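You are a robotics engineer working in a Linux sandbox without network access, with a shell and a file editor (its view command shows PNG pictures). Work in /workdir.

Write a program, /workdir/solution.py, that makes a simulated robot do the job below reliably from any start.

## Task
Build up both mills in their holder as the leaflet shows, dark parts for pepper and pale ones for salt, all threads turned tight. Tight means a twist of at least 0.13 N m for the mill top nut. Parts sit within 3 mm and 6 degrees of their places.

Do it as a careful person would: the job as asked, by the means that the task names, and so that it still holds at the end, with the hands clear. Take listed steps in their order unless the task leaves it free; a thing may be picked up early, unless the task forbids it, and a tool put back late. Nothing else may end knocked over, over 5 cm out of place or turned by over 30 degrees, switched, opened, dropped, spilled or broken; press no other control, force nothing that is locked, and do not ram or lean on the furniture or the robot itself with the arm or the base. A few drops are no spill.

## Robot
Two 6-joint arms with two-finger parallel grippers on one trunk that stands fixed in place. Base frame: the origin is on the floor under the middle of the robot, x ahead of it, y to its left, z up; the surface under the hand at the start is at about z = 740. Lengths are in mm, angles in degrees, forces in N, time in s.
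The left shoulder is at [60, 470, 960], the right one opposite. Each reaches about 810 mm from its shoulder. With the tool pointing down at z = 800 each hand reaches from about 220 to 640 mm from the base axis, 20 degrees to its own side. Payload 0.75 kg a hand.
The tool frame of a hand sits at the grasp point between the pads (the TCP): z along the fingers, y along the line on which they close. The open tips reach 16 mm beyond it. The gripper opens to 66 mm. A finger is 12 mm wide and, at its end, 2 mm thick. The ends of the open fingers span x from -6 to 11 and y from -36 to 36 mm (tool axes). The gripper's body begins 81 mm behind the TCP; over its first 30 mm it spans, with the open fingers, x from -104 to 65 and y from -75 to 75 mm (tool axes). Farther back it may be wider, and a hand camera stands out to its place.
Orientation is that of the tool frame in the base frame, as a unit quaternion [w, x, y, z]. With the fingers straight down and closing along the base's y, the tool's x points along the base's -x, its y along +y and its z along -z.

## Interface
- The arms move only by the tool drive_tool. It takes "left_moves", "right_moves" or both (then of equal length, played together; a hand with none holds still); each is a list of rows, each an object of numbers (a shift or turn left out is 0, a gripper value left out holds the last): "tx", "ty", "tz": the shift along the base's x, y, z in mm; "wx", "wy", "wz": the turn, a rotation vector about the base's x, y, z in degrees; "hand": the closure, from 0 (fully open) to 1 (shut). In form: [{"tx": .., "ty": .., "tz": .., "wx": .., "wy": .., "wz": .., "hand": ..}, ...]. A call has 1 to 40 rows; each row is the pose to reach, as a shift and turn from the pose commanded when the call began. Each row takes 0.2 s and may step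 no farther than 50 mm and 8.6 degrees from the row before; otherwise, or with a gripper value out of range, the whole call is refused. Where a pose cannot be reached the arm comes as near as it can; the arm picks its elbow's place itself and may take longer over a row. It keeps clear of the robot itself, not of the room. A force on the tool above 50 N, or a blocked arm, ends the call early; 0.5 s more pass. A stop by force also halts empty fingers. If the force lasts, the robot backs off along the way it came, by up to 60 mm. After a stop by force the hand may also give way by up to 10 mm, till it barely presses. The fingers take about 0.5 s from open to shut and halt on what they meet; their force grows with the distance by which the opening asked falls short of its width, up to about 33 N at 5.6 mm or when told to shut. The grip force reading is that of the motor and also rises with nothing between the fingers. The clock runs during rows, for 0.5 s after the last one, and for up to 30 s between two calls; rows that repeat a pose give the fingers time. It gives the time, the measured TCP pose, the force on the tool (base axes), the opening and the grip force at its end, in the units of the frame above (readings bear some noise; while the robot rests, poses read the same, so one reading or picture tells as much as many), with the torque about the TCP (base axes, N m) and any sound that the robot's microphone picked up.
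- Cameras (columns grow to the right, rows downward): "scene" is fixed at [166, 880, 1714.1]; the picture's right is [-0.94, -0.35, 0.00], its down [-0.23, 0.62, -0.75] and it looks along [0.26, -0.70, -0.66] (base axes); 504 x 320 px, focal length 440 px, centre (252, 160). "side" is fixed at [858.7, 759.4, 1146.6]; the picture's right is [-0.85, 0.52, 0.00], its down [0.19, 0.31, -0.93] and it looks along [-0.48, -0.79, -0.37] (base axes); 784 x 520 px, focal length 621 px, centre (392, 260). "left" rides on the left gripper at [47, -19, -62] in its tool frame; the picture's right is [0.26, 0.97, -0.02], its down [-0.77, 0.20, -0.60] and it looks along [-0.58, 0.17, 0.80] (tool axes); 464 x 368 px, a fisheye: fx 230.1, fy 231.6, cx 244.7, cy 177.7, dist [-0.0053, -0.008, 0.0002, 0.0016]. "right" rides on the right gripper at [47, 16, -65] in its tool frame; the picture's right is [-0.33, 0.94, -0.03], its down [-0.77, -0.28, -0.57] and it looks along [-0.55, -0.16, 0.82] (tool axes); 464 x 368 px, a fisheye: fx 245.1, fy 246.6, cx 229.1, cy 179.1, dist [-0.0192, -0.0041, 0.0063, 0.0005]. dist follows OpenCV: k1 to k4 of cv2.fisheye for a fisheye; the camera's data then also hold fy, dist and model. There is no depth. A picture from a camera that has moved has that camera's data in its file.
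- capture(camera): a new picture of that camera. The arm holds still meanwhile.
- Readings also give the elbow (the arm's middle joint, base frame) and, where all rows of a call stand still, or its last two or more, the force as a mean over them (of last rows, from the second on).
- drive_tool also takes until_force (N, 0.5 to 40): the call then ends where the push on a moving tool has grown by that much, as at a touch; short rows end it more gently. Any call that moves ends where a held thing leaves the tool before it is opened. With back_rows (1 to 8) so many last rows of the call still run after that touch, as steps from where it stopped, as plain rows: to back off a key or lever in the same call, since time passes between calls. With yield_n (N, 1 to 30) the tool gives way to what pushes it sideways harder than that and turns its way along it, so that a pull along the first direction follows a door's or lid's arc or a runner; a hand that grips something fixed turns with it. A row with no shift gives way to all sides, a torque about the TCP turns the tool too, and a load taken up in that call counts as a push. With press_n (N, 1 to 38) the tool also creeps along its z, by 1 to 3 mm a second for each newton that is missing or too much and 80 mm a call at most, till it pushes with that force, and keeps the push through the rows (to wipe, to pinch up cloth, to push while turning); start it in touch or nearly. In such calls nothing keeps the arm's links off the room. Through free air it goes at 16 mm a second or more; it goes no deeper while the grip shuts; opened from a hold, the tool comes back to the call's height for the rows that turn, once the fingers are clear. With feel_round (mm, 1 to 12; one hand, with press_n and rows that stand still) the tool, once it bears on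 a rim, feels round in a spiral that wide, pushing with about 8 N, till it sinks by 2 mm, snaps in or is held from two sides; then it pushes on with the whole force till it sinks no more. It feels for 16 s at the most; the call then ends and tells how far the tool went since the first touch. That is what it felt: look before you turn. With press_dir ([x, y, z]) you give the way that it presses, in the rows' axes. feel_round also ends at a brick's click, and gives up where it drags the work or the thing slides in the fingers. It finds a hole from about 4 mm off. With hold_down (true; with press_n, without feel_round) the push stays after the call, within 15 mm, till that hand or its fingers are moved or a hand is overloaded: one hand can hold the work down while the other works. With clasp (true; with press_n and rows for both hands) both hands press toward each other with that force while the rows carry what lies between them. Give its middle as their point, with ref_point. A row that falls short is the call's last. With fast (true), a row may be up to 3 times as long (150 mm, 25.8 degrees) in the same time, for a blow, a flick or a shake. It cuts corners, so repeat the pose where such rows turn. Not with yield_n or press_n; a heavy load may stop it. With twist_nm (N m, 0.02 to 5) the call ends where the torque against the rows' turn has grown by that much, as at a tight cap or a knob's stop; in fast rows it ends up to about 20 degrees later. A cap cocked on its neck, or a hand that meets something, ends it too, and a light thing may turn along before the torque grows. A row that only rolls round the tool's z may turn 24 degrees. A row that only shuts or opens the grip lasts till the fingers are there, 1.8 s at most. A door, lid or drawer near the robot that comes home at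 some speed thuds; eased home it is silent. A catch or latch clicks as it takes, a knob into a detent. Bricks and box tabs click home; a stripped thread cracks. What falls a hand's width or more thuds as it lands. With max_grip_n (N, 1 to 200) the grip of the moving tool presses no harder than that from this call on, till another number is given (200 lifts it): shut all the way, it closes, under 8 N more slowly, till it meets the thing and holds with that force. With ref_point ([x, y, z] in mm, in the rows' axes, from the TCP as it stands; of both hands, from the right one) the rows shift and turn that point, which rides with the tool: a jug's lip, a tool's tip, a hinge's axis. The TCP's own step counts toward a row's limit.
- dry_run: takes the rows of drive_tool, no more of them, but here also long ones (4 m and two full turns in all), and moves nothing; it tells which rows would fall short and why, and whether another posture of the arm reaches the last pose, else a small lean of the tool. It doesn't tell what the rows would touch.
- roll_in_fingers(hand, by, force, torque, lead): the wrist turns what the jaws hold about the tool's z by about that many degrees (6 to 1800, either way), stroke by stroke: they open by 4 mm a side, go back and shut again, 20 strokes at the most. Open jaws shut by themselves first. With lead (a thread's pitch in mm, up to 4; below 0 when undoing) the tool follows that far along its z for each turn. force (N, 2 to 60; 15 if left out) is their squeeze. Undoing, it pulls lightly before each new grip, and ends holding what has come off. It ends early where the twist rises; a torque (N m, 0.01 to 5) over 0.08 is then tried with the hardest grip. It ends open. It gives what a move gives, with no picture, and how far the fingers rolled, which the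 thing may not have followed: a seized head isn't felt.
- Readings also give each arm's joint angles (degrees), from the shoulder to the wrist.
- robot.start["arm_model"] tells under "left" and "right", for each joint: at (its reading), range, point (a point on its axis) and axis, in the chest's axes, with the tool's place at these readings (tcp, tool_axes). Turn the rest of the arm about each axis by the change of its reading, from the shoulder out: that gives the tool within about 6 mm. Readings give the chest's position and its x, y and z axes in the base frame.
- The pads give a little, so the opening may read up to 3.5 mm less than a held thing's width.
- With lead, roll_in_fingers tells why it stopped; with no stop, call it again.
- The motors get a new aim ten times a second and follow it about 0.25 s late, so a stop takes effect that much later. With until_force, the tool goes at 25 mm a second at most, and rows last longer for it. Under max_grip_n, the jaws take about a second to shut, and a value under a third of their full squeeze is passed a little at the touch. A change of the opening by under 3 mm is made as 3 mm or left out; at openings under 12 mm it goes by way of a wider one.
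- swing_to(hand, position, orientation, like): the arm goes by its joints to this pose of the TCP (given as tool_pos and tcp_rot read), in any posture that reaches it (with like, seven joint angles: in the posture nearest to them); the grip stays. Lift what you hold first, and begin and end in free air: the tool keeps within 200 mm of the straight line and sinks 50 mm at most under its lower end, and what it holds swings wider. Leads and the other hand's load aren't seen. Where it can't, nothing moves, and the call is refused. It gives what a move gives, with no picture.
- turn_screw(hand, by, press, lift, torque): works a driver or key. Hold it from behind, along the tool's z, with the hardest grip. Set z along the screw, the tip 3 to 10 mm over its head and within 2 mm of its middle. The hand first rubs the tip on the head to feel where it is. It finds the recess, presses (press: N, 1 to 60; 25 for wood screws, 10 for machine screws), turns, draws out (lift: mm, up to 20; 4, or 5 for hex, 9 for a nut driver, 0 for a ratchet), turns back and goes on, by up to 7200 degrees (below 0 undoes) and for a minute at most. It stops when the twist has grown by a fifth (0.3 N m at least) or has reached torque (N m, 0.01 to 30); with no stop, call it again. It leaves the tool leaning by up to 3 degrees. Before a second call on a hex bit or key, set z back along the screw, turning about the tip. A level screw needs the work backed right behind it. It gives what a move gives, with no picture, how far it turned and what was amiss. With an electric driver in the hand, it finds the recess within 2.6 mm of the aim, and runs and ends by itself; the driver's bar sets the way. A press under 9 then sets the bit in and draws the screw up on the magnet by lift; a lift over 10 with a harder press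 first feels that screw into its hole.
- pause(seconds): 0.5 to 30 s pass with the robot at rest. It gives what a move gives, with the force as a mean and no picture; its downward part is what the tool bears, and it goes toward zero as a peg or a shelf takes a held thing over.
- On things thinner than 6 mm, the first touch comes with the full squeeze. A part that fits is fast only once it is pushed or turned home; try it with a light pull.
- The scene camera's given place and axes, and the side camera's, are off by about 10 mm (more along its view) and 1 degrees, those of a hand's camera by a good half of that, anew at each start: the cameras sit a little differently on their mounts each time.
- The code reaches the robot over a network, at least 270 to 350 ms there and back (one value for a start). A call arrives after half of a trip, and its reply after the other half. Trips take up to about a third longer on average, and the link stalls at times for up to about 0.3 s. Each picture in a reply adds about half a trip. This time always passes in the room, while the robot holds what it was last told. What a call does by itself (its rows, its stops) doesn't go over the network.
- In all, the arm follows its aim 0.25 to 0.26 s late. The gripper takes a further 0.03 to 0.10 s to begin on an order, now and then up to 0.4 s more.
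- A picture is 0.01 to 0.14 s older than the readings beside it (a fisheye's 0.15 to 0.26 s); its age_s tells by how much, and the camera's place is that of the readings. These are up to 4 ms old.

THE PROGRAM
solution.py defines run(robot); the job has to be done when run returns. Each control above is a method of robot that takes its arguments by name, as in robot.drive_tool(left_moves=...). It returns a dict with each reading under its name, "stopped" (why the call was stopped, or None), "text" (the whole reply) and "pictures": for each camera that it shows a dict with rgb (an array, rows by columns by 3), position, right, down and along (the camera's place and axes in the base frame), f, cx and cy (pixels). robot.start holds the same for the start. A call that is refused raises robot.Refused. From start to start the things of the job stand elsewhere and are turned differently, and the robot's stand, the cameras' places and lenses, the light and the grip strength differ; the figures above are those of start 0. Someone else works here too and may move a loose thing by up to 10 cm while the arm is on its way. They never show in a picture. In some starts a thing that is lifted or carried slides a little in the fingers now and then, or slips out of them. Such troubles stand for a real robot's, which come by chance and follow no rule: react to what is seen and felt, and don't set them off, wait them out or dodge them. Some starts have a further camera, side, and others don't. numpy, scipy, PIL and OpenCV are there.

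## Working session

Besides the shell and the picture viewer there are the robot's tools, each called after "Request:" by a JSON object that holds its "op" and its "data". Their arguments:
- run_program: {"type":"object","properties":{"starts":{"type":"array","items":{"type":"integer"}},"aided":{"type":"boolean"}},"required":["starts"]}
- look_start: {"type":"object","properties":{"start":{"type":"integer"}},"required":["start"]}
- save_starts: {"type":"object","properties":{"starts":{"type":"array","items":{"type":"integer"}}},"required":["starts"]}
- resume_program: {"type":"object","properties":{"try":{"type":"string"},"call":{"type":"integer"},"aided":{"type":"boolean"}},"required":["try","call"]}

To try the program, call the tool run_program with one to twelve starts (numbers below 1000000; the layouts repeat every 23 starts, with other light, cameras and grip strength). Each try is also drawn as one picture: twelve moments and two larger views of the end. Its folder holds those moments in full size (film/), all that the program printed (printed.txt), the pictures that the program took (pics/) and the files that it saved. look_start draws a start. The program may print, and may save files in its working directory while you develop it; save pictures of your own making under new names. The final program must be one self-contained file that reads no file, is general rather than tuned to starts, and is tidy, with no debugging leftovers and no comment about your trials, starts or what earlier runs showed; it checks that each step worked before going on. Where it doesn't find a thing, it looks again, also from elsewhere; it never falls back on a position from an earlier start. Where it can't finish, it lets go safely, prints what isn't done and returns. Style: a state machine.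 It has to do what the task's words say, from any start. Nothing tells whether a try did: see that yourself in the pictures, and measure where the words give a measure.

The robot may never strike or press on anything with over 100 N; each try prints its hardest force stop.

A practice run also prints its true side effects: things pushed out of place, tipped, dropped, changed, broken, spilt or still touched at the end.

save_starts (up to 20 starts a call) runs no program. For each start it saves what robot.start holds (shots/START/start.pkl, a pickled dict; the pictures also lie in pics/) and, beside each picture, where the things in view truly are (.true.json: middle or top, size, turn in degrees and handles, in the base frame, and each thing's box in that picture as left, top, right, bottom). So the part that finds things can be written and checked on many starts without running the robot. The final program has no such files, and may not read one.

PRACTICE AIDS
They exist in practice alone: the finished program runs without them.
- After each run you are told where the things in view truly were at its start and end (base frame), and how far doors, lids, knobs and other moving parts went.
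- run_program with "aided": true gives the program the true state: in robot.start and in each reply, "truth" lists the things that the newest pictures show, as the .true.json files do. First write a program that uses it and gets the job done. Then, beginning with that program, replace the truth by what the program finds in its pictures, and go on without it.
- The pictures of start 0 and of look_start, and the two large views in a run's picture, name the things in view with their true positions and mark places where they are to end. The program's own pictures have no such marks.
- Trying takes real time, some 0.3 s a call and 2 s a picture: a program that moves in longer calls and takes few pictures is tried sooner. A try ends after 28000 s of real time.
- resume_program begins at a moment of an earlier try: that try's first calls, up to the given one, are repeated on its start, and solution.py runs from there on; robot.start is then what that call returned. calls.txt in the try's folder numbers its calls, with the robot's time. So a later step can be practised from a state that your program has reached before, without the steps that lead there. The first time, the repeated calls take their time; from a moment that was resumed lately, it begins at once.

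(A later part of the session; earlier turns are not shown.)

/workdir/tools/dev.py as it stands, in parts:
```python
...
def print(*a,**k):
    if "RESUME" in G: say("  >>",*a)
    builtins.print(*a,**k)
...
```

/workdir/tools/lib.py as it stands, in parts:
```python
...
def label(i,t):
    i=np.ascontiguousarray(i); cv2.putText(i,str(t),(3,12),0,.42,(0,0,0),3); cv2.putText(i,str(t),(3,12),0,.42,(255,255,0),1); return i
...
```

```bash
cd /workdir; cat tools/rp.py | head -80; grep -n capture runs/043_start101/calls.txt | awk -F: '{print $2}' | awk '{printf "%s ", $1}' | cut -c1-900; echo; ls runs/043_start101/pics | grep png | tr '\n' ' ' | cut -c1-1800; cat runs/043_start101/pics/008_left.json
```

```text
# replay of recorded tries, and a kinematic stand-in for the robot
from lib import *
import lib
exec(open('/workdir/tools/dev.py').read(),lib.__dict__); from lib import *
def items(f):
    f=open(f,'rb')
    while True:
        try: yield pickle.load(f)
        except EOFError: return
def folder(t): return glob.glob(f'/workdir/runs/*{t}')[-1]
def decode(r):
    if r.get('pictures'): r={**r,'pictures':{k:{**p,'rgb':cv2.imdecode(p['rgb'],1)} for k,p in r['pictures'].items()}}
    return r
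START=decode(next(items(folder('021_start5')+'/calls.pkl'))[3])
class Replay:
    class Refused(Exception): pass
    def __init__(s,t,n=0,upto=1e9):
        s.C={c[0]:c for c in items(folder(t)+'/calls.pkl')}; s.n=n; s.start=decode(s.C[min(s.C)][3]); s.upto=upto; s.st=None; s.pic={}
    def __getattr__(s,name):
        def call(**kw):
            s.n+=1
            if s.n in s.C and s.n<=s.upto and s.C[s.n][1]==name: return decode(s.C[s.n][3])
            s.upto=0; job=s.job; r={'stopped':'torque grew' if 'twist_nm' in kw and job.strokes>1 else None,'text':''}
            for a in job.arms:
                p,A=a.chain.forward(a.q); gap=a.gap
                if a.side+'_moves' in kw:
                    p,A=a.chain.forward(a.command); rows=kw[a.side+'_moves']; m=rows[-1]; v=np.array([[x[k] for k in('tx','ty','tz','wx','wy','wz')] for x in rows])
                    assert norm(np.diff(np.r_[v[:1]*0,v],axis=0)[:,:3]).max()<50
                    c=a.chain.inverse(p+v[-1,:3],turn(v[-1,3:])@A); p,A=a.chain.forward(np.clip(a.q,c+a.lag(c)[1],c+a.lag(c)[0]))
                    if 'hand' in m: gap=(job.grip.width-.7 if job.release!=66 else 47) if m['hand']==1 else 44 if m['hand']<0.1 and len(rows)>5 and not v.any() else 66-66*m['hand']
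                if kw.get('hand')==a.side: p,A=a.chain.forward(a.command)
                x,y,z,w=Rotation.from_matrix(A).as_quat(); r.update({a.side+'_moment':[0,0,.3],a.side+'_tool_pos':p,a.side+'_tcp_rot':[w,x,y,z],a.side+'_finger_gap':gap})
                if kw.get('camera')==a.side:
                    pic=START['pictures'][a.side]; B=A@a.mount[1]
                    r['pictures']={a.side:{**pic,'position':p+A@a.mount[0],'right':B[:,0],'down':B[:,1],'along':B[:,2]}}
            return r
        return call
def job_at(t,n,k=0):
    """The job as it was at the last state change up to call n."""
    S=[e for e in items(folder(t)+'/states.pkl') if e[0]<=n]; m,name,b=[e for e in S if e[0]==S[-1][0]][k]; R=Replay(t,m); job=R.job=refresh(loads(b,R),START); return job,getattr(job,name)
def view_at(job,n):
    C=job.robot.C; side=C[n][2]['camera']; a=[a for a in job.arms if a.side==side][0]
    gap=next(C[i][3][side+'_finger_gap'] for i in range(n,-1,-1) if side+'_finger_gap' in C[i][3])
    v=View(decode(C[n][3])['pictures'][side],a.chain,a.mount,gap); v.truth=C[n][3].get('truth'); v.n=n; return v
def captures(job,a,b): return [n for n,c in job.robot.C.items() if a<=n<=b and c[1]=='capture']
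def moves(t):
    """(n, side, commands of the rows, q before, q after) of all drive calls."""
    S={e[0]:e[2] for e in items(folder(t)+'/states.pkl')}; out=[]; cmd={}; q={}
    for n,name,kw,r in items(folder(t)+'/calls.pkl'):
        for side in('left','right'):
            ch=Chain(side)
            if side+'_tool_pos' not in r: continue
            q1=ch.inverse(*read_pose(r,side))
            if name=='swing_to' and kw['hand']==side: cmd[side]=np.delete(kw['like'],2)
            if side+'_moves' in kw:
                p,A=ch.forward(cmd[side]); cs=np.array([cmd[side]]+[ch.inverse(p+[m['tx'],m['ty'],m['tz']],turn([m['wx'],m['wy'],m['wz']])@A) for m in kw[side+'_moves']]); cmd[side]=cs[-1]; out.append((n,side,cs,q[side],q1))
            q[side]=q1
        if n in S: cmd={a.side:a.command for a in loads(S[n],None).arms}
    return out
def survey_at(t,n):
    """job before the survey that ends at call n (calibrated), its views, the true things."""
    job,_=job_at(t,n); S=[e[0] for e in items(folder(t)+'/states.pkl') if e[0]<n and e[1]=='survey']; V=[view_at(job,i) for i in captures(job,S[-1]+1,n)]; T=[]
    for v in V:
        T+=[u for u in v.truth or [] if kind_of(u['name']) and not any(norm(np.subtract(u['centre'],o['centre']))<3 and o['name']==u['name'] for o in T)]
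    return job,V,T
if __name__=='__main__':
    job,state=job_at(sys.argv[1],int(sys.argv[2])); real=lib.fit
    if len(sys.argv)>3: job.robot.upto=int(sys.argv[3])
    if len(sys.argv)>4: exec(sys.argv[4])
    def fake(th,views,*a,**k):
        if job.robot.upto: return real(th,views,*a,**k)
        real(copy.copy(th),views,*a,**k); th.margin=.5; return th
    lib.fit=fake; o=[]
    try:
        while state and len(o)<150: o.append(state.__name__); state=job.step(state) if hasattr(job,'step') else state()
    finally: print(*o,job.robot.n)
6 8 10 12 14 17 19 21 23 25 27 29 31 33 37 39 41 43 45 48 50 52 54 56 58 60 62 64 69 91 93 98 100 108 110 112 115 127 129 134 136 144 148 150 153 165 167 172 174 182 185 187 206 213 215 221 223 231 234 236 256 264 266 272 274 276 278 280 283 285 287 289 291 293 295 297 299 303 305 307 309 311 314 316 318 320 322 324 326 328 330 335 337 345 347 349 351 353 356 358 360 362 364 366 368 370 372 376 378 380 382 384 387 389 391 393 395 397 399 401 403 411 413 415 417 419 422 424 426 428 430 432 434 436 438 442 444 446 448 450 453 455 457 459 461 463 465 467 469 477 479 481 483 485 488 490 492 494 496 498 500 502 504 508 510 512 514 516 519 521 523 525 527 529 531 533 535 543 545 547 549 551 554 556 558 560 562 564 566 568 570 574 576 578 580 582 585 587 589 591 593 595 597 599 601 609 611 613 615 617 620 622 624 626 628 630 632 634 636 640 642 644 646 648 651 653 655 657 659 661 663 665 667 67

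000_left.png 000_right.png 000_scene.png 000_side.png 008_left.png 010_left.png 013_left.png 015_left.png 018_left.png 022_left.png 024_left.png 027_left.png 029_left.png 032_left.png 034_left.png 037_left.png 039_left.png 041_left.png 046_right.png 049_right.png 051_right.png 054_right.png 056_right.png 060_right.png 062_right.png 065_right.png 067_right.png 070_right.png 072_right.png 075_right.png 077_right.png 079_right.png 086_right.png 112_right.png 114_right.png 120_left.png 122_left.png 131_left.png 134_left.png 136_left.png 139_left.png 152_left.png 155_left.png 161_right.png 163_right.png 171_right.png 176_right.png 178_right.png 181_right.png 194_right.png 196_right.png 202_left.png 204_left.png 213_left.png 216_left.png 218_left.png 238_left.png 246_left.png 248_left.png 255_right.png 257_right.png 266_right.png 269_right.png 271_right.png 292_right.png 301_right.png 303_right.png 309_left.png 311_left.png 313_left.png 315_left.png 317_left.png 321_left.png 323_left.png 325_left.png 327_left.png 329_left.png 331_left.png 333_left.png 335_left.png 337_left.png 342_right.png 344_right.png 346_right.png 348_right.png 350_right.png 353_right.png 355_right.png 357_right.png 360_right.png 362_right.png 364_right.png 366_right.png 368_right.png 370_right.png 376_right.png 378_right.png 386_left.png 388_left.png 390_left.png 392_left.png 395_left.png 398_left.png 400_left.png 402_left.png 404_left.png 406_left.png 408_left.png 410_left.png 412_left.png 414_left.png 419_right.png 421_right.png 423_right.png 425_right.png 427_right.png 430_right.png 432_right.png 434_right.png 436_right.png 438_right.png 440_right.png 443_right.png 445_right.png 447_right.png 455_left.png 457_left.png 460_left.png 462_left.png 464_left.png 467_left.png 469_left.png 471_left.png 473_le
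{"position": [293.9, 358.3, 1043.3], "right": [0.9206, 0.146, 0.3622], "down": [0.0781, -0.9776, 0.1955], "along": [0.3827, -0.1517, -0.9113], "f": 242.5, "cx": 235.6, "cy": 189.6, "fy": 244.1, "dist": [0.0162, -0.0152, 0.0023, 0.0008], "model": "fisheye", "age_s": 0.192}
```

```bash
cd /workdir; tools/py <<'E'
import cv2
d='/workdir/runs/043_start101/pics/'
ims=[cv2.imread(d+n+'.png') for n in ['266_right','269_right','271_right','292_right','301_right','303_right','376_right','378_right','246_left']]
cv2.imwrite('/workdir/view/a.png',np.vstack([np.hstack(ims[i:i+3]) for i in (0,3,6)]))
E
```

```text
(no output)
```

View /workdir/view/a.png

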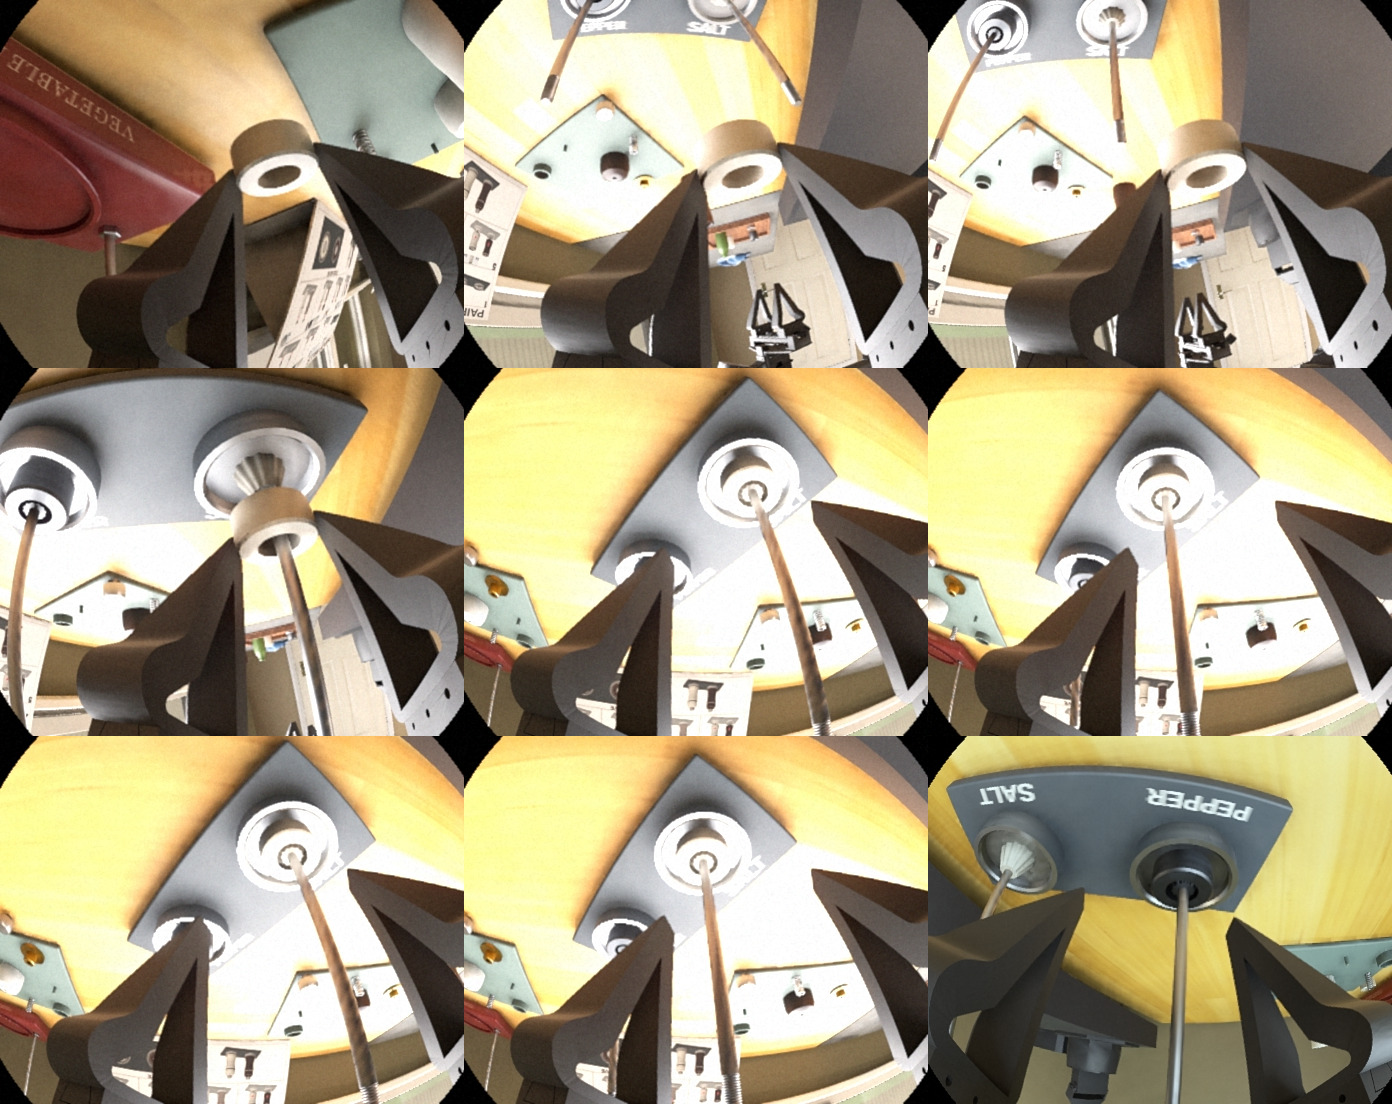

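```bash
cd /workdir; cat src/b_view.py src/d_shapes.py
```

```text
# ---------------------------------------------------------------- pictures

# Corners of a finger in the tool frame: x, inner and outer y (from the pad), z.
FINGER = np.array([(-1, 0, 5, 15.5), (7, 0, 5, 15.5), (24, 8, 18, -42), (-21, 5, 24, -50),
                   (29, 8, 26, -48), (31, 6, 19, -58), (23, 3, 21, -80), (-14, 5, 20, -80)])


class View:
    """A fisheye picture, with its camera's pose."""

    def __init__(self, picture, chain, mount, gap):
        self.rgb = np.asarray(picture["rgb"], np.uint8)
        self.focal = np.array([picture["f"], picture["fy"]])
        self.middle = np.array([picture["cx"], picture["cy"]]) - 0.5
        self.lens = np.r_[np.asarray(picture["dist"])[::-1], 1]
        self.chain, self.mount, self.gap = chain, mount, gap
        axes = camera_axes(picture) @ mount[1].T
        self.q = chain.inverse(picture["position"] - axes @ mount[0], axes)
        self.place()
        self.clear = self.clear_pixels()
        self.wood = np.zeros(3)
        self.wood = self.wood_colour()
        self.tones = cv2.GaussianBlur(np.sqrt(self.rgb + np.float32(20)) * 20, (0, 0), 0.6)
        dx, dy = (cv2.Scharr(self.tones, -1, i, 1 - i, scale=1 / 32) for i in (1, 0))
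        self.tensor = np.stack([(dx * dx).mean(2), (dx * dy).mean(2), (dy * dy).mean(2)], -1)

    def place(self):
        """Take up the arm's present calibration."""
        self.tool, self.tool_axes = self.chain.pose(self.q)
        self.eye = self.tool + self.tool_axes @ (self.mount[0] + self.chain.errors[12:])
        self.axes = self.tool_axes @ turn(self.chain.errors[9:12]) @ self.mount[1]

    def from_tool(self):
        """The same view, placed in the tool frame."""
        view = copy.copy(self)
        view.eye, view.axes = (self.eye - self.tool) @ self.tool_axes, self.tool_axes.T @ self.axes
        return view

    def past(self, held):
        """The same view, without the pixels of a part (in the tool frame) that the hand holds."""
        view = copy.copy(self)
        outline = cv2.convexHull(self.from_tool().project(held.world(held.shape.skin * 1.1)).astype(np.int32))
        view.clear = cv2.fillPoly(self.clear.copy(), [outline], 0)
        return view

    def project(self, points):
        local = (points - self.eye) @ self.axes
        off = np.hypot(local[..., 0], local[..., 1]) + 1e-9
        theta = np.minimum(np.arctan2(off, local[..., 2]), 1.6)
        return self.middle + self.focal * local[..., :2] * (theta * np.polyval(self.lens, theta ** 2) / off)[..., None]

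    def clear_pixels(self):
        """Mask of the pixels that the lens covers and the fingers don't."""
        mask = np.zeros(self.rgb.shape[:2], np.uint8)
        cv2.circle(mask, tuple(self.middle.round().astype(int)), int(self.focal[0] * 1.01), 1, -1)
        for side, piece in itertools.product((-1, 1), (FINGER[:4], FINGER[2:])):
            corners = np.array([(x, side * (self.gap / 2 + y), z) for x, *faces, z in piece for y in faces])
            local = (self.tool + corners @ self.tool_axes.T - self.eye) @ self.axes
            toward = turn_onto(Z, unit(unit(local).mean(0)))
            flat = local @ toward
            hull = cv2.convexHull((flat[:, :2] / np.maximum(flat[:, 2:], 0.1)).astype(np.float32), returnPoints=False)
            ring = local[hull[:, 0]]
            outline = np.linspace(ring, np.roll(ring, -1, 0), 8, axis=1).reshape(-1, 3)
            cv2.fillPoly(mask, [self.project(self.eye + outline @ self.axes.T).round().astype(np.int32)], 0)
        return cv2.erode(mask, np.ones((7, 7)), borderValue=0)

    def colours(self, uv):
        """Lightness, warmth and greenness at these pixels, each against the table's wood."""
        r, g, b = np.moveaxis(np.log(sample(cv2.blur(self.rgb, (2, 2)), uv + 0.5) + np.float32(12)), -1, 0)
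        return np.stack([(r + g + b) / 3, r - b, g - (r + b) / 2], -1) - self.wood

    def wood_colour(self):
        points = floor_grid(TABLE, 10)[2:52, 6:-8]
        points = points[self.sees(points)]
        if len(points) < 20:
            return np.array([5.2, 0.4, 0])
        seen = self.colours(self.project(points))
        seen = seen[seen[:, 0] >= np.percentile(seen[:, 0], 80) - 0.4]
        return np.median(seen[seen[:, 1] >= np.percentile(seen[:, 1], 90) - 0.15], 0)

    def sees(self, points, within=np.inf):
        return (sample(self.clear, self.project(points)) > 0) & (norm(points - self.eye) < within)

    def edge_strength(self, uv, normal):
        """Contrast across the normal, less the contrast along the edge."""
        xx, xy, yy = np.moveaxis(sample(self.tensor, uv), -1, 0)
        nx, ny = normal[..., 0], normal[..., 1]
        across = np.maximum(xx * nx * nx + 2 * xy * nx * ny + yy * ny * ny, 0)
        return np.sqrt(across), np.sqrt(np.maximum(xx + yy - across, 0))


def camera_axes(picture):
    u, _, v = np.linalg.svd(np.array([picture["right"], picture["down"], picture["along"]], float).T)
    return u @ v


def read_pose(reply, side):
    w, x, y, z = reply[side + "_tcp_rot"]
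    return np.array(reply[side + "_tool_pos"], float), Rotation.from_quat([x, y, z, w]).as_matrix()


def read_mount(reply, picture, side):
    point, axes = read_pose(reply, side)
    return (picture["position"] - point) @ axes, axes.T @ camera_axes(picture)


# ------------------------------------------------------------------ shapes

class Turned:
    """A solid of revolution, from its half section: (radius, height) up the outside, then down the bore."""

    def __init__(self, *section):
        self.section = np.array(section, float)
        self.radius, self.height = self.section.max(0)
        self.section[:, 1] -= self.height / 2
        self.sides = np.roll(self.section, -1, 0) - self.section
        self.normals = unit(self.sides)[:, ::-1] * [1, -1]
        self.sharp = (self.normals * np.roll(self.normals, 1, 0)).sum(1) < 0.8
        solid = np.zeros((int(self.height * 8), int(self.radius * 8)), np.uint8)
        cv2.fillPoly(solid, [np.int32(np.array(section) * 8)], 1)
        self.solid = cv2.erode(solid, np.ones((4, 4)))
        i, share = spread_over(np.ceil(norm(self.sides) / 3).astype(int) * (self.normals[:, 0] > -0.1))
        at = self.section[i] + share[:, None] * self.sides[i]
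        i, share = spread_over(np.ceil(at[:, 0] * 1.5).astype(int))
        self.skin = heading(360 * share) * at[i, :1] + Z * at[i, 1:]

    def depth(self, axis):
        """How far it reaches below its middle when its axis points this way."""
        return (self.section @ [norm(axis[:2]), -axis[2]]).max()

    def contour(self, eye, spacing):
        """Points and tangents of the outline and rims that show from the eye, all in the solid's frame."""
        toward, far = bearing(eye), np.hypot(eye[0], eye[1]) + 1e-6
        (r, z), (nr, nz) = self.section.T, self.normals.T
        count = np.ceil(2 * np.pi * r / spacing).astype(int)
        i, share = spread_over(count)
        facing = [nr[k] * (far * np.cos(2 * np.pi * share) - r[i]) + nz[k] * (eye[2] - z[i]) > 0 for k in (i, i - 1)]
        shows = np.where(self.sharp[i], facing[0] | facing[1], facing[0] != facing[1])
        i, out = i[shows], heading(toward + 360 * share[shows])
        points, tangents = [out * r[i, None] + Z * z[i, None]], [out[:, [1, 0, 2]] * [-1, 1, 0]]
        graze = (r - nz * (eye[2] - z) / (nr + 1e-9)) / far
        i, share = spread_over(np.round(norm(self.sides) / spacing).astype(int) * ((abs(graze) < 1) & (nr > 0)))
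        at = self.section[i] + share[:, None] * self.sides[i]
        for way in (-1, 1):
            out = heading(toward + way * np.degrees(np.arccos(graze[i])))
            points.append(out * at[:, :1] + Z * at[:, 1:])
            tangents.append(unit(out * self.sides[i, :1] + Z * self.sides[i, 1:]))
        points, tangents = np.concatenate(points), np.concatenate(tangents)
        shows = ~self.hides(points, eye)
        return points[shows], tangents[shows]

    def hides(self, points, eye):
        way = unit(eye - points)
        reach = np.hypot(self.radius, self.height / 2)
        nearest = -(points * way).sum(1)
        along = np.linspace(np.maximum(nearest - reach, 1), np.maximum(nearest + reach, 1), 24, axis=1)
        ray = points[:, None] + way[:, None] * along[..., None]
        return sample(self.solid, 8 * np.stack([norm(ray[..., :2]), ray[..., 2] + self.height / 2], -1)).any(1)


def spread_over(counts):
    """For so many even samples on each item: the item's number and the share of the way along it."""
    item = np.repeat(np.arange(len(counts)), counts)
    return item, (np.arange(len(item)) - (np.cumsum(counts) - counts)[item] + 0.5) / counts[item]


def along_lines(starts, ends, spacing):
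    """Points and tangents on straight edges."""
    i, share = spread_over(np.ceil(norm(ends - starts) / spacing).astype(int))
    return starts[i] + share[:, None] * (ends - starts)[i], unit(ends - starts)[i]


class Keyed(Turned):
    """A turned solid that is six-sided between two heights: a shaft's foot, or the socket for it."""

    def __init__(self, corner, low, high, *section):
        super().__init__(*section)
        self.corner, self.high = corner, high - self.height / 2
        ring = corner * heading(np.arange(30, 360, 60)) + (low - self.height / 2) * Z
        self.lines = np.r_[ring, ring], np.r_[np.roll(ring, 1, 0), ring + (high - low) * Z]

    def contour(self, eye, spacing):
        points, tangents = super().contour(eye, spacing)
        keep = (norm(points[:, :2]) > self.corner) | (points[:, 2] > self.high + 0.1)
        flats = np.array(along_lines(*self.lines, spacing))
        return np.concatenate([(points[keep], tangents[keep]), flats[:, ~self.hides(flats[0], eye)]], 1)


class Plate:
    """A rectangular plate with turned solids (shape, place) on it; the frame's origin is under the plate."""

    def __init__(self, corner, *fittings):
        self.corners, self.fittings = np.array([(1, 1, 1), (-1, 1, 1), (-1, -1, 1), (1, -1, 1)]) * corner, fittings
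        self.radius, self.height = np.hypot(*corner[:2]), corner[2]
        self.skin = np.concatenate([self.rim(3)[0]] + [place + shape.skin for shape, place in fittings])

    def rim(self, spacing):
        return along_lines(self.corners, np.roll(self.corners, 1, 0), spacing)

    def contour(self, eye, spacing):
        pieces = [self.rim(spacing)]
        for shape, place in self.fittings:
            points, tangents = shape.contour(eye - place, spacing)
            pieces.append((points + place, tangents))
        points, tangents = np.concatenate(pieces, 1)
        shows = ~self.hides(points, eye)
        return points[shows], tangents[shows]

    def hides(self, points, eye):
        hidden = np.zeros(len(points), bool)
        for shape, place in self.fittings:
            hidden |= shape.hides(points - place, eye - place)
        return hidden


CUP = Keyed(11.1, 7.1, 7.1, (30.5, 0), (30.5, 14.5), (26.9, 14.5), (25.1, 12.9), (25.1, 7.1), (0, 7.1), (0, 0))
CUPS = {"pepper": np.array([-52.3, 5.5, 21.35]), "salt": np.array([52.3, 5.5, 21.35])}
SHAPES = {
    "holder": Plate((100, 47.6, 12), *((CUP, place) for place in CUPS.values())),
    "cup": CUP,
    "board": Plate((111.8, 109.5, 7.7)),
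    "shaft": Keyed(10.5, 0, 6.8, (0, 0), (9.3, 0), (9.3, 6.8), (12.2, 6.8), (5.8, 20.6), (2.6, 20.6),
                   (2.6, 150.9), (0, 150.9)),
    "cone": Turned((0, 0), (9.8, 0), (9.8, 6.8), (12.2, 6.8), (5.8, 20.6), (0, 20.6)),
    "ring": Turned((16.5, 0), (16.5, 13), (16, 15.2), (8.8, 15.2), (14.2, 0)),
    "spring": Turned((5.5, 0), (5.5, 26.5), (4, 26.5), (4, 0)),
    "body": Turned((23.7, 0), (23.9, 22), (21, 45), (21, 60), (23.8, 85), (23.4, 100),
                   (19.5, 100), (19.2, 94), (14.1, 94), (14.1, 20), (17.3, 16), (17.9, 0)),
    "guide": Turned((17.8, 0.3), (17.8, 4.7), (8.2, 4.7), (8.2, 14), (7.4, 16.2), (3.1, 16.2), (3.1, 1.6), (4.6, 0)),
    "head": Turned((22.8, 0), (23.4, 7), (23.4, 16), (23, 22), (20.4, 29.2), (3.3, 34.3), (3.3, 18), (9, 13), (9.3, 0)),
    "nut": Turned((6, 0), (6, 3.2), (11.2, 6.2), (11.9, 9), (11.8, 11.7), (11, 14.7), (9.6, 17.6),
                  (0, 17.6), (0, 10), (3.3, 10), (3.3, 0)),
    "collar": Turned((6, 0), (6, 3.2), (3.3, 3.2), (3.3, 0)),
}
DRUMS = {"shaft": [(12, 22), (2.5, 150.9)], "guide": [(17.8, 4.7), (8.2, 16.2)]}


def outside(excess):
    """Distance from a box, given how far a point lies beyond each pair of its faces."""
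    return norm(np.maximum(excess, 0)) + np.minimum(excess.max(-1), 0)


class Thing:
    """Something that was seen: its middle, its axes and how well the pictures bear it out."""

    def __init__(self, kind, middle, axes, scale):
        self.kind, self.shape, self.scale = kind, SHAPES[kind], scale
        self.middle, self.axes = np.array(middle, float), axes
        self.shade, self.margin, self.sure = None, 0.0, 0.0
        self.buried = 13 if kind == "shaft" else -np.inf

    @property
    def axis(self):
        return self.axes[:, 2]

    @property
    def tilt(self):
        return angle(self.axis, Z)

    @property
    def floor(self):
        return self.middle[2] - self.scale * self.shape.depth(self.axis)

    def at(self, height):
        """The point of its axis that lies so far over its base."""
        return self.world((height - self.shape.height / 2) * Z)

    def distance(self, points):
        """How far points are from its outside; below zero within."""
        local = self.local(points)
        if isinstance(self.shape, Plate):
            half = self.shape.corners[0] / [1, 1, 2]
            parts = [outside(abs(local - half * Z) - half)]
            drums = [(local - at + cup.height / 2 * Z, cup.radius, cup.height) for cup, at in self.shape.fittings]
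        else:
            parts, local = [], local + self.shape.height / 2 * Z
            drums = [(local, *drum) for drum in DRUMS.get(self.kind, [(self.shape.radius, self.shape.height)])]
        parts += [outside(np.stack([norm(p[..., :2]) - r, abs(p[..., 2] - h / 2) - h / 2], -1)) for p, r, h in drums]
        return self.scale * np.min(parts, 0)

    def moved(self, point, axes):
        """A copy, taken from the frame with this pose into the frame around it."""
        other = copy.copy(self)
        other.middle, other.axes = point + axes @ self.middle, axes @ self.axes
        return other

    def shifted(self, shift):
        return self.moved(shift, np.eye(3))

    def local(self, points):
        return (points - self.middle) @ self.axes / self.scale

    def world(self, points):
        return self.middle + self.scale * points @ self.axes.T

    def colour(self, views):
        """The median colour of its skin in the views, against the table's wood; of a shaft, that of its cone."""
        skin = self.shape.skin
        if self.kind == "shaft":
            skin = skin[(abs(skin[:, 2] + 57) < 4) & (norm(skin[:, :2]) > 4)]
        seen = [np.zeros((1, 3))]
        for view in views:
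            points = self.world(skin[~self.shape.hides(skin, self.local(view.eye))])
            seen.append(view.colours(view.project(points[view.sees(points)])))
        return np.median(np.concatenate(seen), 0)

    def edges(self, view, spacing, others=()):
        """Its edges in a view: points, pixels, normals, and how the edges shift as the points move."""
        points, tangents = self.shape.contour(self.local(view.eye), spacing * norm(view.eye - self.middle) / 240)
        points, tangents = self.world(points), tangents @ self.axes.T
        shows = view.sees(points) & (self.local(points)[:, 2] > self.buried - self.shape.height / 2)
        for other in others:
            shows &= ~other.shape.hides(other.local(points), other.local(view.eye))
        points, tangents = points[shows], tangents[shows]
        across = unit(np.cross(points - view.eye, tangents))
        uv, ahead, aside = view.project(np.stack([points, points + 0.1 * tangents, points + 0.1 * across]))
        normal = unit(ahead - uv)[:, ::-1] * [1, -1]
        return points, uv, normal, across * 10 * ((aside - uv) * normal).sum(1)[:, None]


def edge_peaks(view, uv, normal, reach):
    """Edges on either side of expected ones: their offsets in pixels and their weights from 0 to 1."""
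    steps = np.arange(-reach - 1, reach + 2)
    across, along = view.edge_strength(uv[:, None] + steps[:, None] * normal[:, None], normal[:, None])
    before, here, after = across[:, :-2], across[:, 1:-1], across[:, 2:]
    offset = steps[1:-1] + np.clip(0.5 * (after - before) / np.maximum(2 * here - before - after, 1e-3), -0.5, 0.5)
    strength = np.maximum(here - 1.5 * along[:, 1:-1], 0) ** 2 * (here > before) * (here >= after)
    return offset, strength / (strength + 9)


def fit(thing, views, shift=10.0, tilt=10.0, stretch=0.0, spin=0.0, blurs=(4, 2, 1, 0.6), others=(), pivot=None):
    """Move the thing till its edges lie on those in the views.

    shift (mm, along its own axes), tilt and spin (degrees) and stretch tell how far it may be off;
    pivot is the height on its axis that it tilts about.
    """
    spread = np.r_[np.ones(3) * shift, np.radians([tilt, tilt, spin]), stretch] + 1e-6
    total = np.zeros(7)
    pivot = thing.shape.height / 2 if pivot is None else pivot
    for blur in blurs:
        rows, peaks = [], []
        for view in views:
            points, uv, normal, gain = thing.edges(view, max(2, blur), others)
            arm = points - thing.at(pivot)
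            rows.append(np.c_[gain @ thing.axes, np.cross(arm, gain) @ thing.axes, (arm * gain).sum(1)])
            peaks.append(edge_peaks(view, uv, normal, max(5, int(2.5 * blur + 1))))
        slope, (offset, weight) = np.concatenate(rows), np.concatenate(peaks, 1)
        change = np.zeros(7)
        for _ in range(8):
            near = weight * np.exp(-0.5 * ((offset - (slope @ change)[:, None]) / blur) ** 2)
            share = near / (near.sum(1, keepdims=True) + 0.3) / blur ** 2 / 6
            information = slope.T * share.sum(1) @ slope + np.diag(spread ** -2.0)
            change = np.linalg.solve(information, slope.T @ (share * offset).sum(1) - total / spread ** 2)
        total += change
        place = thing.at(pivot) + thing.axes @ change[:3]
        thing.axes = thing.axes @ turn(np.degrees(change[3:6]))
        thing.middle = thing.middle + place - thing.at(pivot)
        thing.scale *= 1 + change[6]
    thing.margin = (near.sum() - weight.mean(1).sum() * 2.5 * blur) / (len(near) + 10)
    return thing
```

Request:
{"op": "save_starts", "data": {"starts": [101,105,106]}}

```text
shots/101: start.pkl, pics/000_scene.true.json, pics/000_right.true.json, pics/000_left.true.json, pics/000_side.true.json
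shots/105: start.pkl, pics/000_scene.true.json, pics/000_right.true.json, pics/000_left.true.json, pics/000_side.true.json
shots/106: start.pkl, pics/000_scene.true.json, pics/000_right.true.json, pics/000_left.true.json, pics/000_side.true.json
```

```bash
cd /workdir; cat src/f_arm.py; cat tools/lib.py
```

```text
# -------------------------------------------------------------------- arms

BASE = np.eye(6)[0]  # a turn of the first joint alone


class Trouble(Exception):
    """A step didn't work out; the state machine looks again and retries."""


class Arm:
    """Drives one arm along joint paths and keeps track of what it was last told."""

    def __init__(self, robot, side):
        self.robot, self.side, self.chain = robot, side, Chain(side)
        self.mount = read_mount(robot.start, robot.start["pictures"][side], side)
        # How far each joint comes to rest from its command, after falling and after rising.
        self.friction = np.array([[0.1, 2.0, 1.0, 0.2, 0.2, 0.15], [-0.1, 0.3, 0.15, -0.2, -0.15, -0.15]])
        self.home = self.chain.solve(np.array([280, -370 * self.chain.sign, 1000]), attitude(25 * self.chain.sign, 0))
        self.note(robot.start)
        self.command, self.view = self.q, None
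        self.astray = False  # after a stop, the command is known only to a centimetre

    def note(self, reply):
        self.reply = reply
        self.q = self.chain.inverse(*read_pose(reply, self.side))
        self.gap = reply[self.side + "_finger_gap"]

    @property
    def pose(self):
        return self.chain.pose(self.q)

    def where(self, local):
        point, axes = self.pose
        return point + axes @ local

    def lag(self, q):
        """The friction's lags in a posture; those of the shoulder grow with its load."""
        lever = 306 * np.sin(np.radians(q[1] + Chain.BEND)) + 180 * np.sin(np.radians(q[1] + q[2]))
        return self.friction * [1, (40 + max(lever, 120)) / 410, 1, 1, 1, 1]

    def rise(self, height):
        """Go up to this height by an absolute order, so that the command is known again."""
        point, axes = self.pose
        above = self.chain.within_reach(np.r_[point[:2], max(point[2], height)], axes)
        self.command, self.astray = np.minimum(above, Chain.STOPS - 1), False
        point, axes = self.chain.forward(self.command)
        x, y, z, w = Rotation.from_matrix(axes).as_quat().tolist()
        self.note(self.robot.swing_to(hand=self.side, position=point.tolist(), orientation=[w, x, y, z],
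                                      like=np.insert(self.command, 2, 0).tolist()))

    def drive(self, path, gap=None, **options):
        """Command joint angles and the fingers' gap, row by row; False where a twist that was asked for ends it."""
        plan = list(zip(np.minimum(path, Chain.STOPS), np.broadcast_to(gap, len(path))))
        for first in range(0, len(plan), 20):
            point, axes = self.chain.forward(self.command)
            rows = []
            for q, gap in plan[first:first + 20]:
                to_point, to_axes = self.chain.forward(q)
                shift = np.r_[to_point - point, turn_vector(to_axes @ axes.T)].round(4).tolist()
                rows.append(dict(zip(("tx", "ty", "tz", "wx", "wy", "wz"), shift)))
                if gap is not None:
                    rows[-1]["hand"] = float(np.clip(1 - gap / 66, 0, 1))
            self.note(self.robot.drive_tool(**{self.side + "_moves": rows}, **options))
            stopped = self.reply["stopped"] or "out of reach" in self.reply["text"] and "a pose was out of reach"
            self.command = q
            if stopped:
                self.command, self.astray = self.q, True
                if "torque grew" in stopped:
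                    return False
                raise Trouble(stopped)
        return True

    def follow(self, waypoints, gap=None, step=30, resting=0.0):
        """Pass through joint waypoints, allowing for friction; a resting hand keeps bearing on what is under it."""
        path, last = [self.command], self.q
        for q in waypoints:
            rising = np.clip(0.5 + 2 * (q - last), resting, 1)
            path += self.chain.between(path[-1], q - (self.lag(q) * [1 - rising, rising]).sum(0), step, 7.8)
            last = q
        self.drive(path[1:] + path[-1:], gap)

    def straight(self, point, axes, step=20):
        start = self.pose[0]
        points = np.linspace(start, point, int(norm(point - start) / step) + 3)[1:]
        self.follow([self.chain.within_reach(p, axes, 604) for p in points])

    def haul(self, poses):
        """Drag a load through tool poses. The first joint is weak: where it trails, the others rock the load loose."""
        for point, axes in poses[1:]:
            out = 22 * heading(bearing(point - self.chain.shoulder))
            rocking = [self.chain.within_reach(point + way * out, axes, 604) for way in (1, -1, 0)]
            self.follow(rocking[-1:], step=10, resting=0.5)
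            for _ in range(4):
                if abs(self.command - self.q)[0] > 5:
                    self.follow(rocking, step=10, resting=0.5)
        trail = (self.command - self.q) * BASE
        self.drive(np.linspace(self.command, self.command - trail + np.clip(2 * trail, -8, 8), 7)[1:])

    def nudge(self, local, way, steps):
        """Move a point of the tool by the command: rows of a shift (x, y, z) and a turn about the vertical.

        The wrist makes the shifts across the way, so that the shoulder and the elbow needn't reverse.
        """
        point, axes = self.chain.forward(self.command)
        aside, lever = heading(self.chain.sign * self.q[0] + 90), local + Chain.HAND * Z
        across, path = np.cross(way, aside), []
        gain = np.cross(aside, axes @ lever) @ across
        for step in steps:
            swing = step[:3] @ across * gain / max(abs(gain), 100) ** 2
            turned = turn(step[3] * Z + np.degrees(swing) * aside) @ axes
            path.append(self.chain.inverse(point + step[:3] + (axes - turned) @ local, turned))
        return path

    def slack(self, rises):
        """How far the command must go before friction lets the shoulder and the elbow rise, or else fall."""
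        falling, rising = self.q - self.command - self.lag(self.q)
        return np.where(rises, np.maximum(rising - 0.1, 0), np.minimum(falling + 0.1, 0)) * [0, 1, 1, 0, 0, 0]

    def advance(self, local, goal, way, stops, leeway=3.0, free=np.inf):
        """Bring a point of the tool along a line to the goal, correcting at stops so far before it.

        Returns False as soon as something holds it back, or aside, by more than the leeway;
        farther than `free` from the goal, that can only be friction.
        """
        ahead, rose = (goal - self.where(local)) @ way, None
        for number, stop in enumerate(stops):
            error = goal - ahead * way - self.where(local)
            shift = (ahead - stop) * way + error * np.clip(norm(error) / 3, 0.6, 0.9)
            path = self.nudge(local, way, np.linspace(0, np.r_[shift, 0], int(norm(shift) / 6) + 2)[1:])
            rises = self.nudge(local, way, [np.r_[way, 0]])[0] > self.command
            self.drive(path + self.slack(rises) * (rises != rose))
            ahead, rose = stop, rises
            error = goal - stop * way - self.where(local)
            unchecked = number == 0 or stop + error @ way > free
            if max(error @ way, norm(np.cross(error, way)) - 3) > leeway + 3 * unchecked:
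                return False
        return True

    def feel_in(self, local, goal, tries=14):
        """Lower a point of the tool to the goal. Where it is held up, jiggle it ever more widely, bearing lightly."""
        height = ordered = self.where(local)[2]
        stuck = 0
        while stuck < (tries if height > goal[2] + 2.5 else 1) and ordered > goal[2] - 0.5:
            error = goal - self.where(local)
            height = min(height, goal[2] - error[2])
            steps = [np.r_[0.4 * error[:2], height - 2.6 - ordered, 0]]
            if height - ordered > 2:
                stuck += 1
                size = 0.5 + 0.14 * stuck
                steps[:0] = [steps[0] + size * np.r_[heading(a), 2.5 * (-1) ** stuck] for a in range(0, 361, 90)]
            self.drive(self.nudge(local, -Z, steps))
            ordered = height - 2.6

    def bear(self, degrees):
        """Order the shoulder so far beyond where it is, and the elbow to match: the hand presses straight down."""
        elbow = Chain.UPPER * np.sin(np.radians(self.q[1] + Chain.BEND))
        share = 1 - elbow / norm((self.pose[0] - self.chain.shoulder)[:2])
        end = np.r_[self.command[0], self.q[1] + degrees, self.q[2] + degrees * share, self.command[3:]]
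        self.drive(np.linspace(self.command, end, 4)[1:])

    def roll(self, by, **options):
        """Turn the last joint alone, about the tool's z, by so much or as far as it goes."""
        end = np.r_[self.command[:5], np.clip(self.command[5] + self.chain.sign * by, -168, 168)]
        return self.drive(np.linspace(self.command, end, int(abs(end - self.command)[5] / 22) + 2)[1:], **options)

    @property
    def twist(self):
        return self.reply[self.side + "_moment"][2]

    def fingers(self, gap, steps=1):
        self.drive([self.command] * (steps + 1), np.r_[np.linspace(self.gap, gap, steps + 1)[1:], gap])

    def look(self):
        picture = self.robot.capture(camera=self.side)["pictures"][self.side]
        self.view = View(picture, self.chain, self.mount, self.gap)
        return self.view
# loads the program's source parts into this namespace
import glob,pickle,sys,os,time,json
for _f in sorted(glob.glob('/workdir/src/*.py')): exec(compile(open(_f).read(),_f,'exec'))
np.set_printoptions(precision=2,suppress=True,linewidth=200)
def grid(ims,cols,out='/workdir/view/a.png'):
    h=max(i.shape[0] for i in ims); w=max(i.shape[1] for i in ims)
    ims=[np.pad(i,((0,h-i.shape[0]),(0,w-i.shape[1]),(0,0))) for i in ims]
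    while len(ims)%cols: ims.append(ims[0]*0)
    cv2.imwrite(out,np.vstack([np.hstack(ims[i:i+cols]) for i in range(0,len(ims),cols)])[...,::-1])
def label(i,t):
    i=np.ascontiguousarray(i); cv2.putText(i,str(t),(3,12),0,.42,(0,0,0),3); cv2.putText(i,str(t),(3,12),0,.42,(255,255,0),1); return i
def load(s):
    log,mount,e,z,T=pickle.load(open(f'/workdir/data/{s}.pkl','rb'))
    ch={k:Chain(k) for k in('left','right')}; ch['left'].errors=e[:15]; ch['right'].errors=e[15:]
    return [View(e['pic'],ch[e['side']],mount[e['side']],66) for e in log],z,T,ch
def have(): return sorted(int(os.path.basename(f)[:-4]) for f in glob.glob('/workdir/data/[0-9]*.pkl'))
def crop(v,th,size=300,r=None,draw=True,others=(),at=None,flip=True):
    c=v.project(th.middle if at is None else at)
    if r is None: r=1.25*np.hypot(th.shape.radius,th.shape.height/2)*240/norm(v.eye-th.middle)
    k=size/(2*r); g=np.stack(np.meshgrid(np.arange(size),np.arange(size)),-1)/k+c-r
    im=cv2.remap(v.rgb,g.astype(np.float32),None,cv2.INTER_CUBIC)
    for t in ([th] if draw is True else draw or []):
        for u in (t.edges(v,max(1,7/k),others)[1]-c+r)*k: cv2.circle(im,tuple((u*16).astype(int)),12,(0,255,0),-1,cv2.LINE_AA,4)
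    return np.ascontiguousarray(im[::-1,::-1]) if flip else im
def kind_of(n): return next((k for k in('guide','shaft','spring','ring','body','head','nut','holder') if k in n),None)
def truths(s,V,z,T):
    """True things in the calibrated frame (gauge from rings, guides and heads)."""
    f=f'/workdir/data/true{s}.pkl'
    k=[u for u in T if 'holder' in u['name']][0]['size'][0]/200
    if not os.path.exists(f):
        A=[];b=[]
        for t in T:
            if kind_of(t['name']) in('ring','guide','head') and t.get('tilt',0)<3:
                th=Thing(kind_of(t['name']),t['centre'],np.eye(3),k); fit(th,[v for v in V if v.sees(th.middle) and norm(v.eye-th.middle)<420],10,0,blurs=(8,5,3,2,1,.6)); d=th.middle-t['centre']; x,y,_=t['centre']
                if th.margin>.22: A+=[[1,0,0,-y,x],[0,1,0,x,y],[0,0,1,0,0]]; b+=list(d)
        from scipy.optimize import least_squares
        pickle.dump(least_squares(lambda g:np.array(A)@g-b,np.zeros(5),loss='soft_l1',x_scale='jac').x,open(f,'wb'))
    g=pickle.load(open(f,'rb')); out=[]
    for t in T:
        x,y,_=t['centre']; c=t['centre']+np.array([[1,0,0,-y,x],[0,1,0,x,y],[0,0,1,0,0]])@g
        if kind_of(t['name']) and not any(norm(c-o[2])<4 for o in out): out.append((kind_of(t['name']),t['name'],c,t.get('tilt',0),t['yaw']))
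    return out,k
def rz_map(pairs,rs,zs,hexa=False,px=3):
    """Mean edge strength of level rings (r, z over the base) for (thing, views) pairs."""
    tot=np.zeros((len(zs),len(rs))); cnt=tot+1e-6
    if hexa: c=heading(np.arange(30,360,60)); ring,tan=along_lines(c,np.roll(c,1,0),.13)
    else: ring=heading(np.arange(0,360,7.5)); tan=np.cross(Z,ring)
    for th,views in pairs:
        for v in views:
            L=ring*rs[:,None,None]+Z*(zs-th.shape.height/2)[:,None,None,None]; P=th.world(L); uv=v.project(P); n=unit(v.project(P+.1*tan@th.axes.T)-uv)[...,::-1]*[1,-1]
            a,b=v.edge_strength(uv,n); s=np.maximum(a-1.5*b,0); w=v.sees(P); a1=v.edge_strength(uv+n,n)[0]; a2=v.edge_strength(uv-n,n)[0]
            tot+=(w*s/(s+4)*np.clip((a-np.maximum(a1,a2))/(a+1)*5,0,1)).sum(-1); cnt+=w.sum(-1)
    m=np.float32(tot/cnt); pk=np.argwhere((m==cv2.dilate(m,np.ones((9,9))))&(m>.35*m.max())); pk=sorted(pk,key=lambda p:-m[tuple(p)])[:8]
    print([(round(float(rs[j]),1),round(float(zs[i]),1),round(float(m[i,j]),2)) for i,j in pk])
    im=cv2.resize(cv2.applyColorMap(np.uint8(m/m.max()*255),cv2.COLORMAP_INFERNO)[...,::-1].copy(),None,fx=px,fy=px,interpolation=0)
    sec=(th.shape.section+[0,th.shape.height/2]-[rs[0],zs[0]])/(rs[1]-rs[0])*px+px/2
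    cv2.polylines(im,[sec.astype(np.int32)],True,(0,255,0)); return im[::-1]
def closeups():
    V,z,T,ch=load(5); mount={v.chain.side:v.mount for v in V}; W={}
    for e in pickle.load(open('/workdir/runs/013_start5/log.pkl','rb')): W.setdefault((e['tag'],e['side']),[]).append(View(e['pic'],ch[e['side']],mount[e['side']],66))
    return V,W,z
```

```bash
cd /workdir; python3 - <<'E'
import glob,os
d='runs/043_start105/'
calls=[l.split() for l in open(d+'calls.txt')]
caps=[(int(c[0]),float(c[1])) for c in calls if c[3]=='capture']
pics=sorted((os.path.basename(p)[:-4] for p in glob.glob(d+'pics/*.png')),key=lambda n:int(n.split('_')[0]))[4:]
print(len(caps),len(pics))
print(' '.join(f'{n}:{p}' for (n,t),p in zip(caps,pics) if 640<n<1130))
E
```

```text
380 380
645:698_right 647:700_right 650:704_right 652:706_right 660:714_right 663:717_right 665:719_right 687:741_right 689:743_right 693:748_left 695:750_left 703:758_left 706:761_left 708:763_left 730:785_left 732:787_left 737:793_right 739:795_right 747:803_right 750:806_right 752:808_right 768:824_right 770:826_right 775:831_right 785:842_right 795:852_right 805:862_right 815:872_right 862:920_right 890:949_right 892:951_right 897:956_left 899:958_left 907:966_left 909:968_left 911:970_left 927:986_left 929:988_left 934:993_left 944:1004_left 956:1016_left 961:1021_left 963:1023_left 969:1029_left 971:1031_left 973:1033_left 975:1035_left 977:1037_left 980:1040_left 982:1043_left 984:1045_left 986:1047_left 988:1049_left 990:1051_left 992:1053_left 994:1055_left 996:1057_left 1000:1061_right 1002:1063_right 1004:1065_right 1006:1067_right 1008:1069_right 1011:1072_right 1013:1074_right 1015:1076_right 1017:1078_right 1019:1080_right 1021:1082_right 1023:1084_right 1025:1086_right 1027:1088_right 1032:1094_left 1034:1096_left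 1040:1102_left 1042:1104_left 1044:1106_left 1046:1108_left 1048:1110_left 1051:1113_left 1053:1115_left 1055:1117_left 1057:1119_left 1059:1121_left 1061:1123_left 1063:1125_left 1065:1127_left 1067:1129_left 1071:1133_right 1073:1135_right 1075:1137_right 1077:1139_right 1079:1141_right 1082:1144_right 1084:1146_right 1086:1148_right 1088:1151_right 1090:1153_right 1092:1155_right 1094:1157_right 1096:1159_right 1098:1161_right 1106:1169_left 1108:1171_left 1110:1173_left 1112:1175_left 1114:1177_left 1117:1180_left 1119:1182_left 1121:1184_left 1123:1186_left 1125:1188_left 1127:1190_left 1129:1192_left
```

```bash
cd /workdir; sed -n 911,964p runs/043_start105/calls.txt | awk '{printf "%s:%s%s ", $1,$2,substr($4,1,1)}'; tools/py <<'E'
import cv2
d='/workdir/runs/043_start105/pics/'
ims=[label(cv2.imread(d+n+'_left.png')[::-1,::-1],n) for n in ['966','968','970','986','988','993','1004','1016','1021']]
cv2.imwrite('/workdir/view/a.png',np.vstack([np.hstack(ims[i:i+3]) for i in (0,3,6)]))
E
```

```text
911:1526.7c 912:1528.9d 913:1529.9d 914:1531.0d 915:1532.0d 916:1533.0d 917:1534.0d 918:1535.1d 919:1536.1d 920:1537.1d 921:1538.2d 922:1539.6d 923:1543.5d 924:1544.5d 925:1545.5d 926:1546.8d 927:1547.1c 928:1548.5d 929:1548.8c 930:1550.2d 931:1551.7d 932:1554.0d 933:1558.0d 934:1558.3c 935:1559.5d 936:1560.6d 937:1561.7d 938:1563.1d 939:1564.5d 940:1569.0d 941:1570.4d 942:1572.7d 943:1576.7d 944:1577.0c 945:1578.2d 946:1579.3d 947:1580.3d 948:1581.8d 949:1583.2d 950:1587.7d 951:1589.2d 952:1591.5d 953:1595.5d 954:1597.7d 955:1598.8d 956:1599.1c 957:1600.7d 958:1602.7d 959:1607.6d 960:1610.0d 961:1610.4c 962:1612.4d 963:1612.8c 964:1614.2s 
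```

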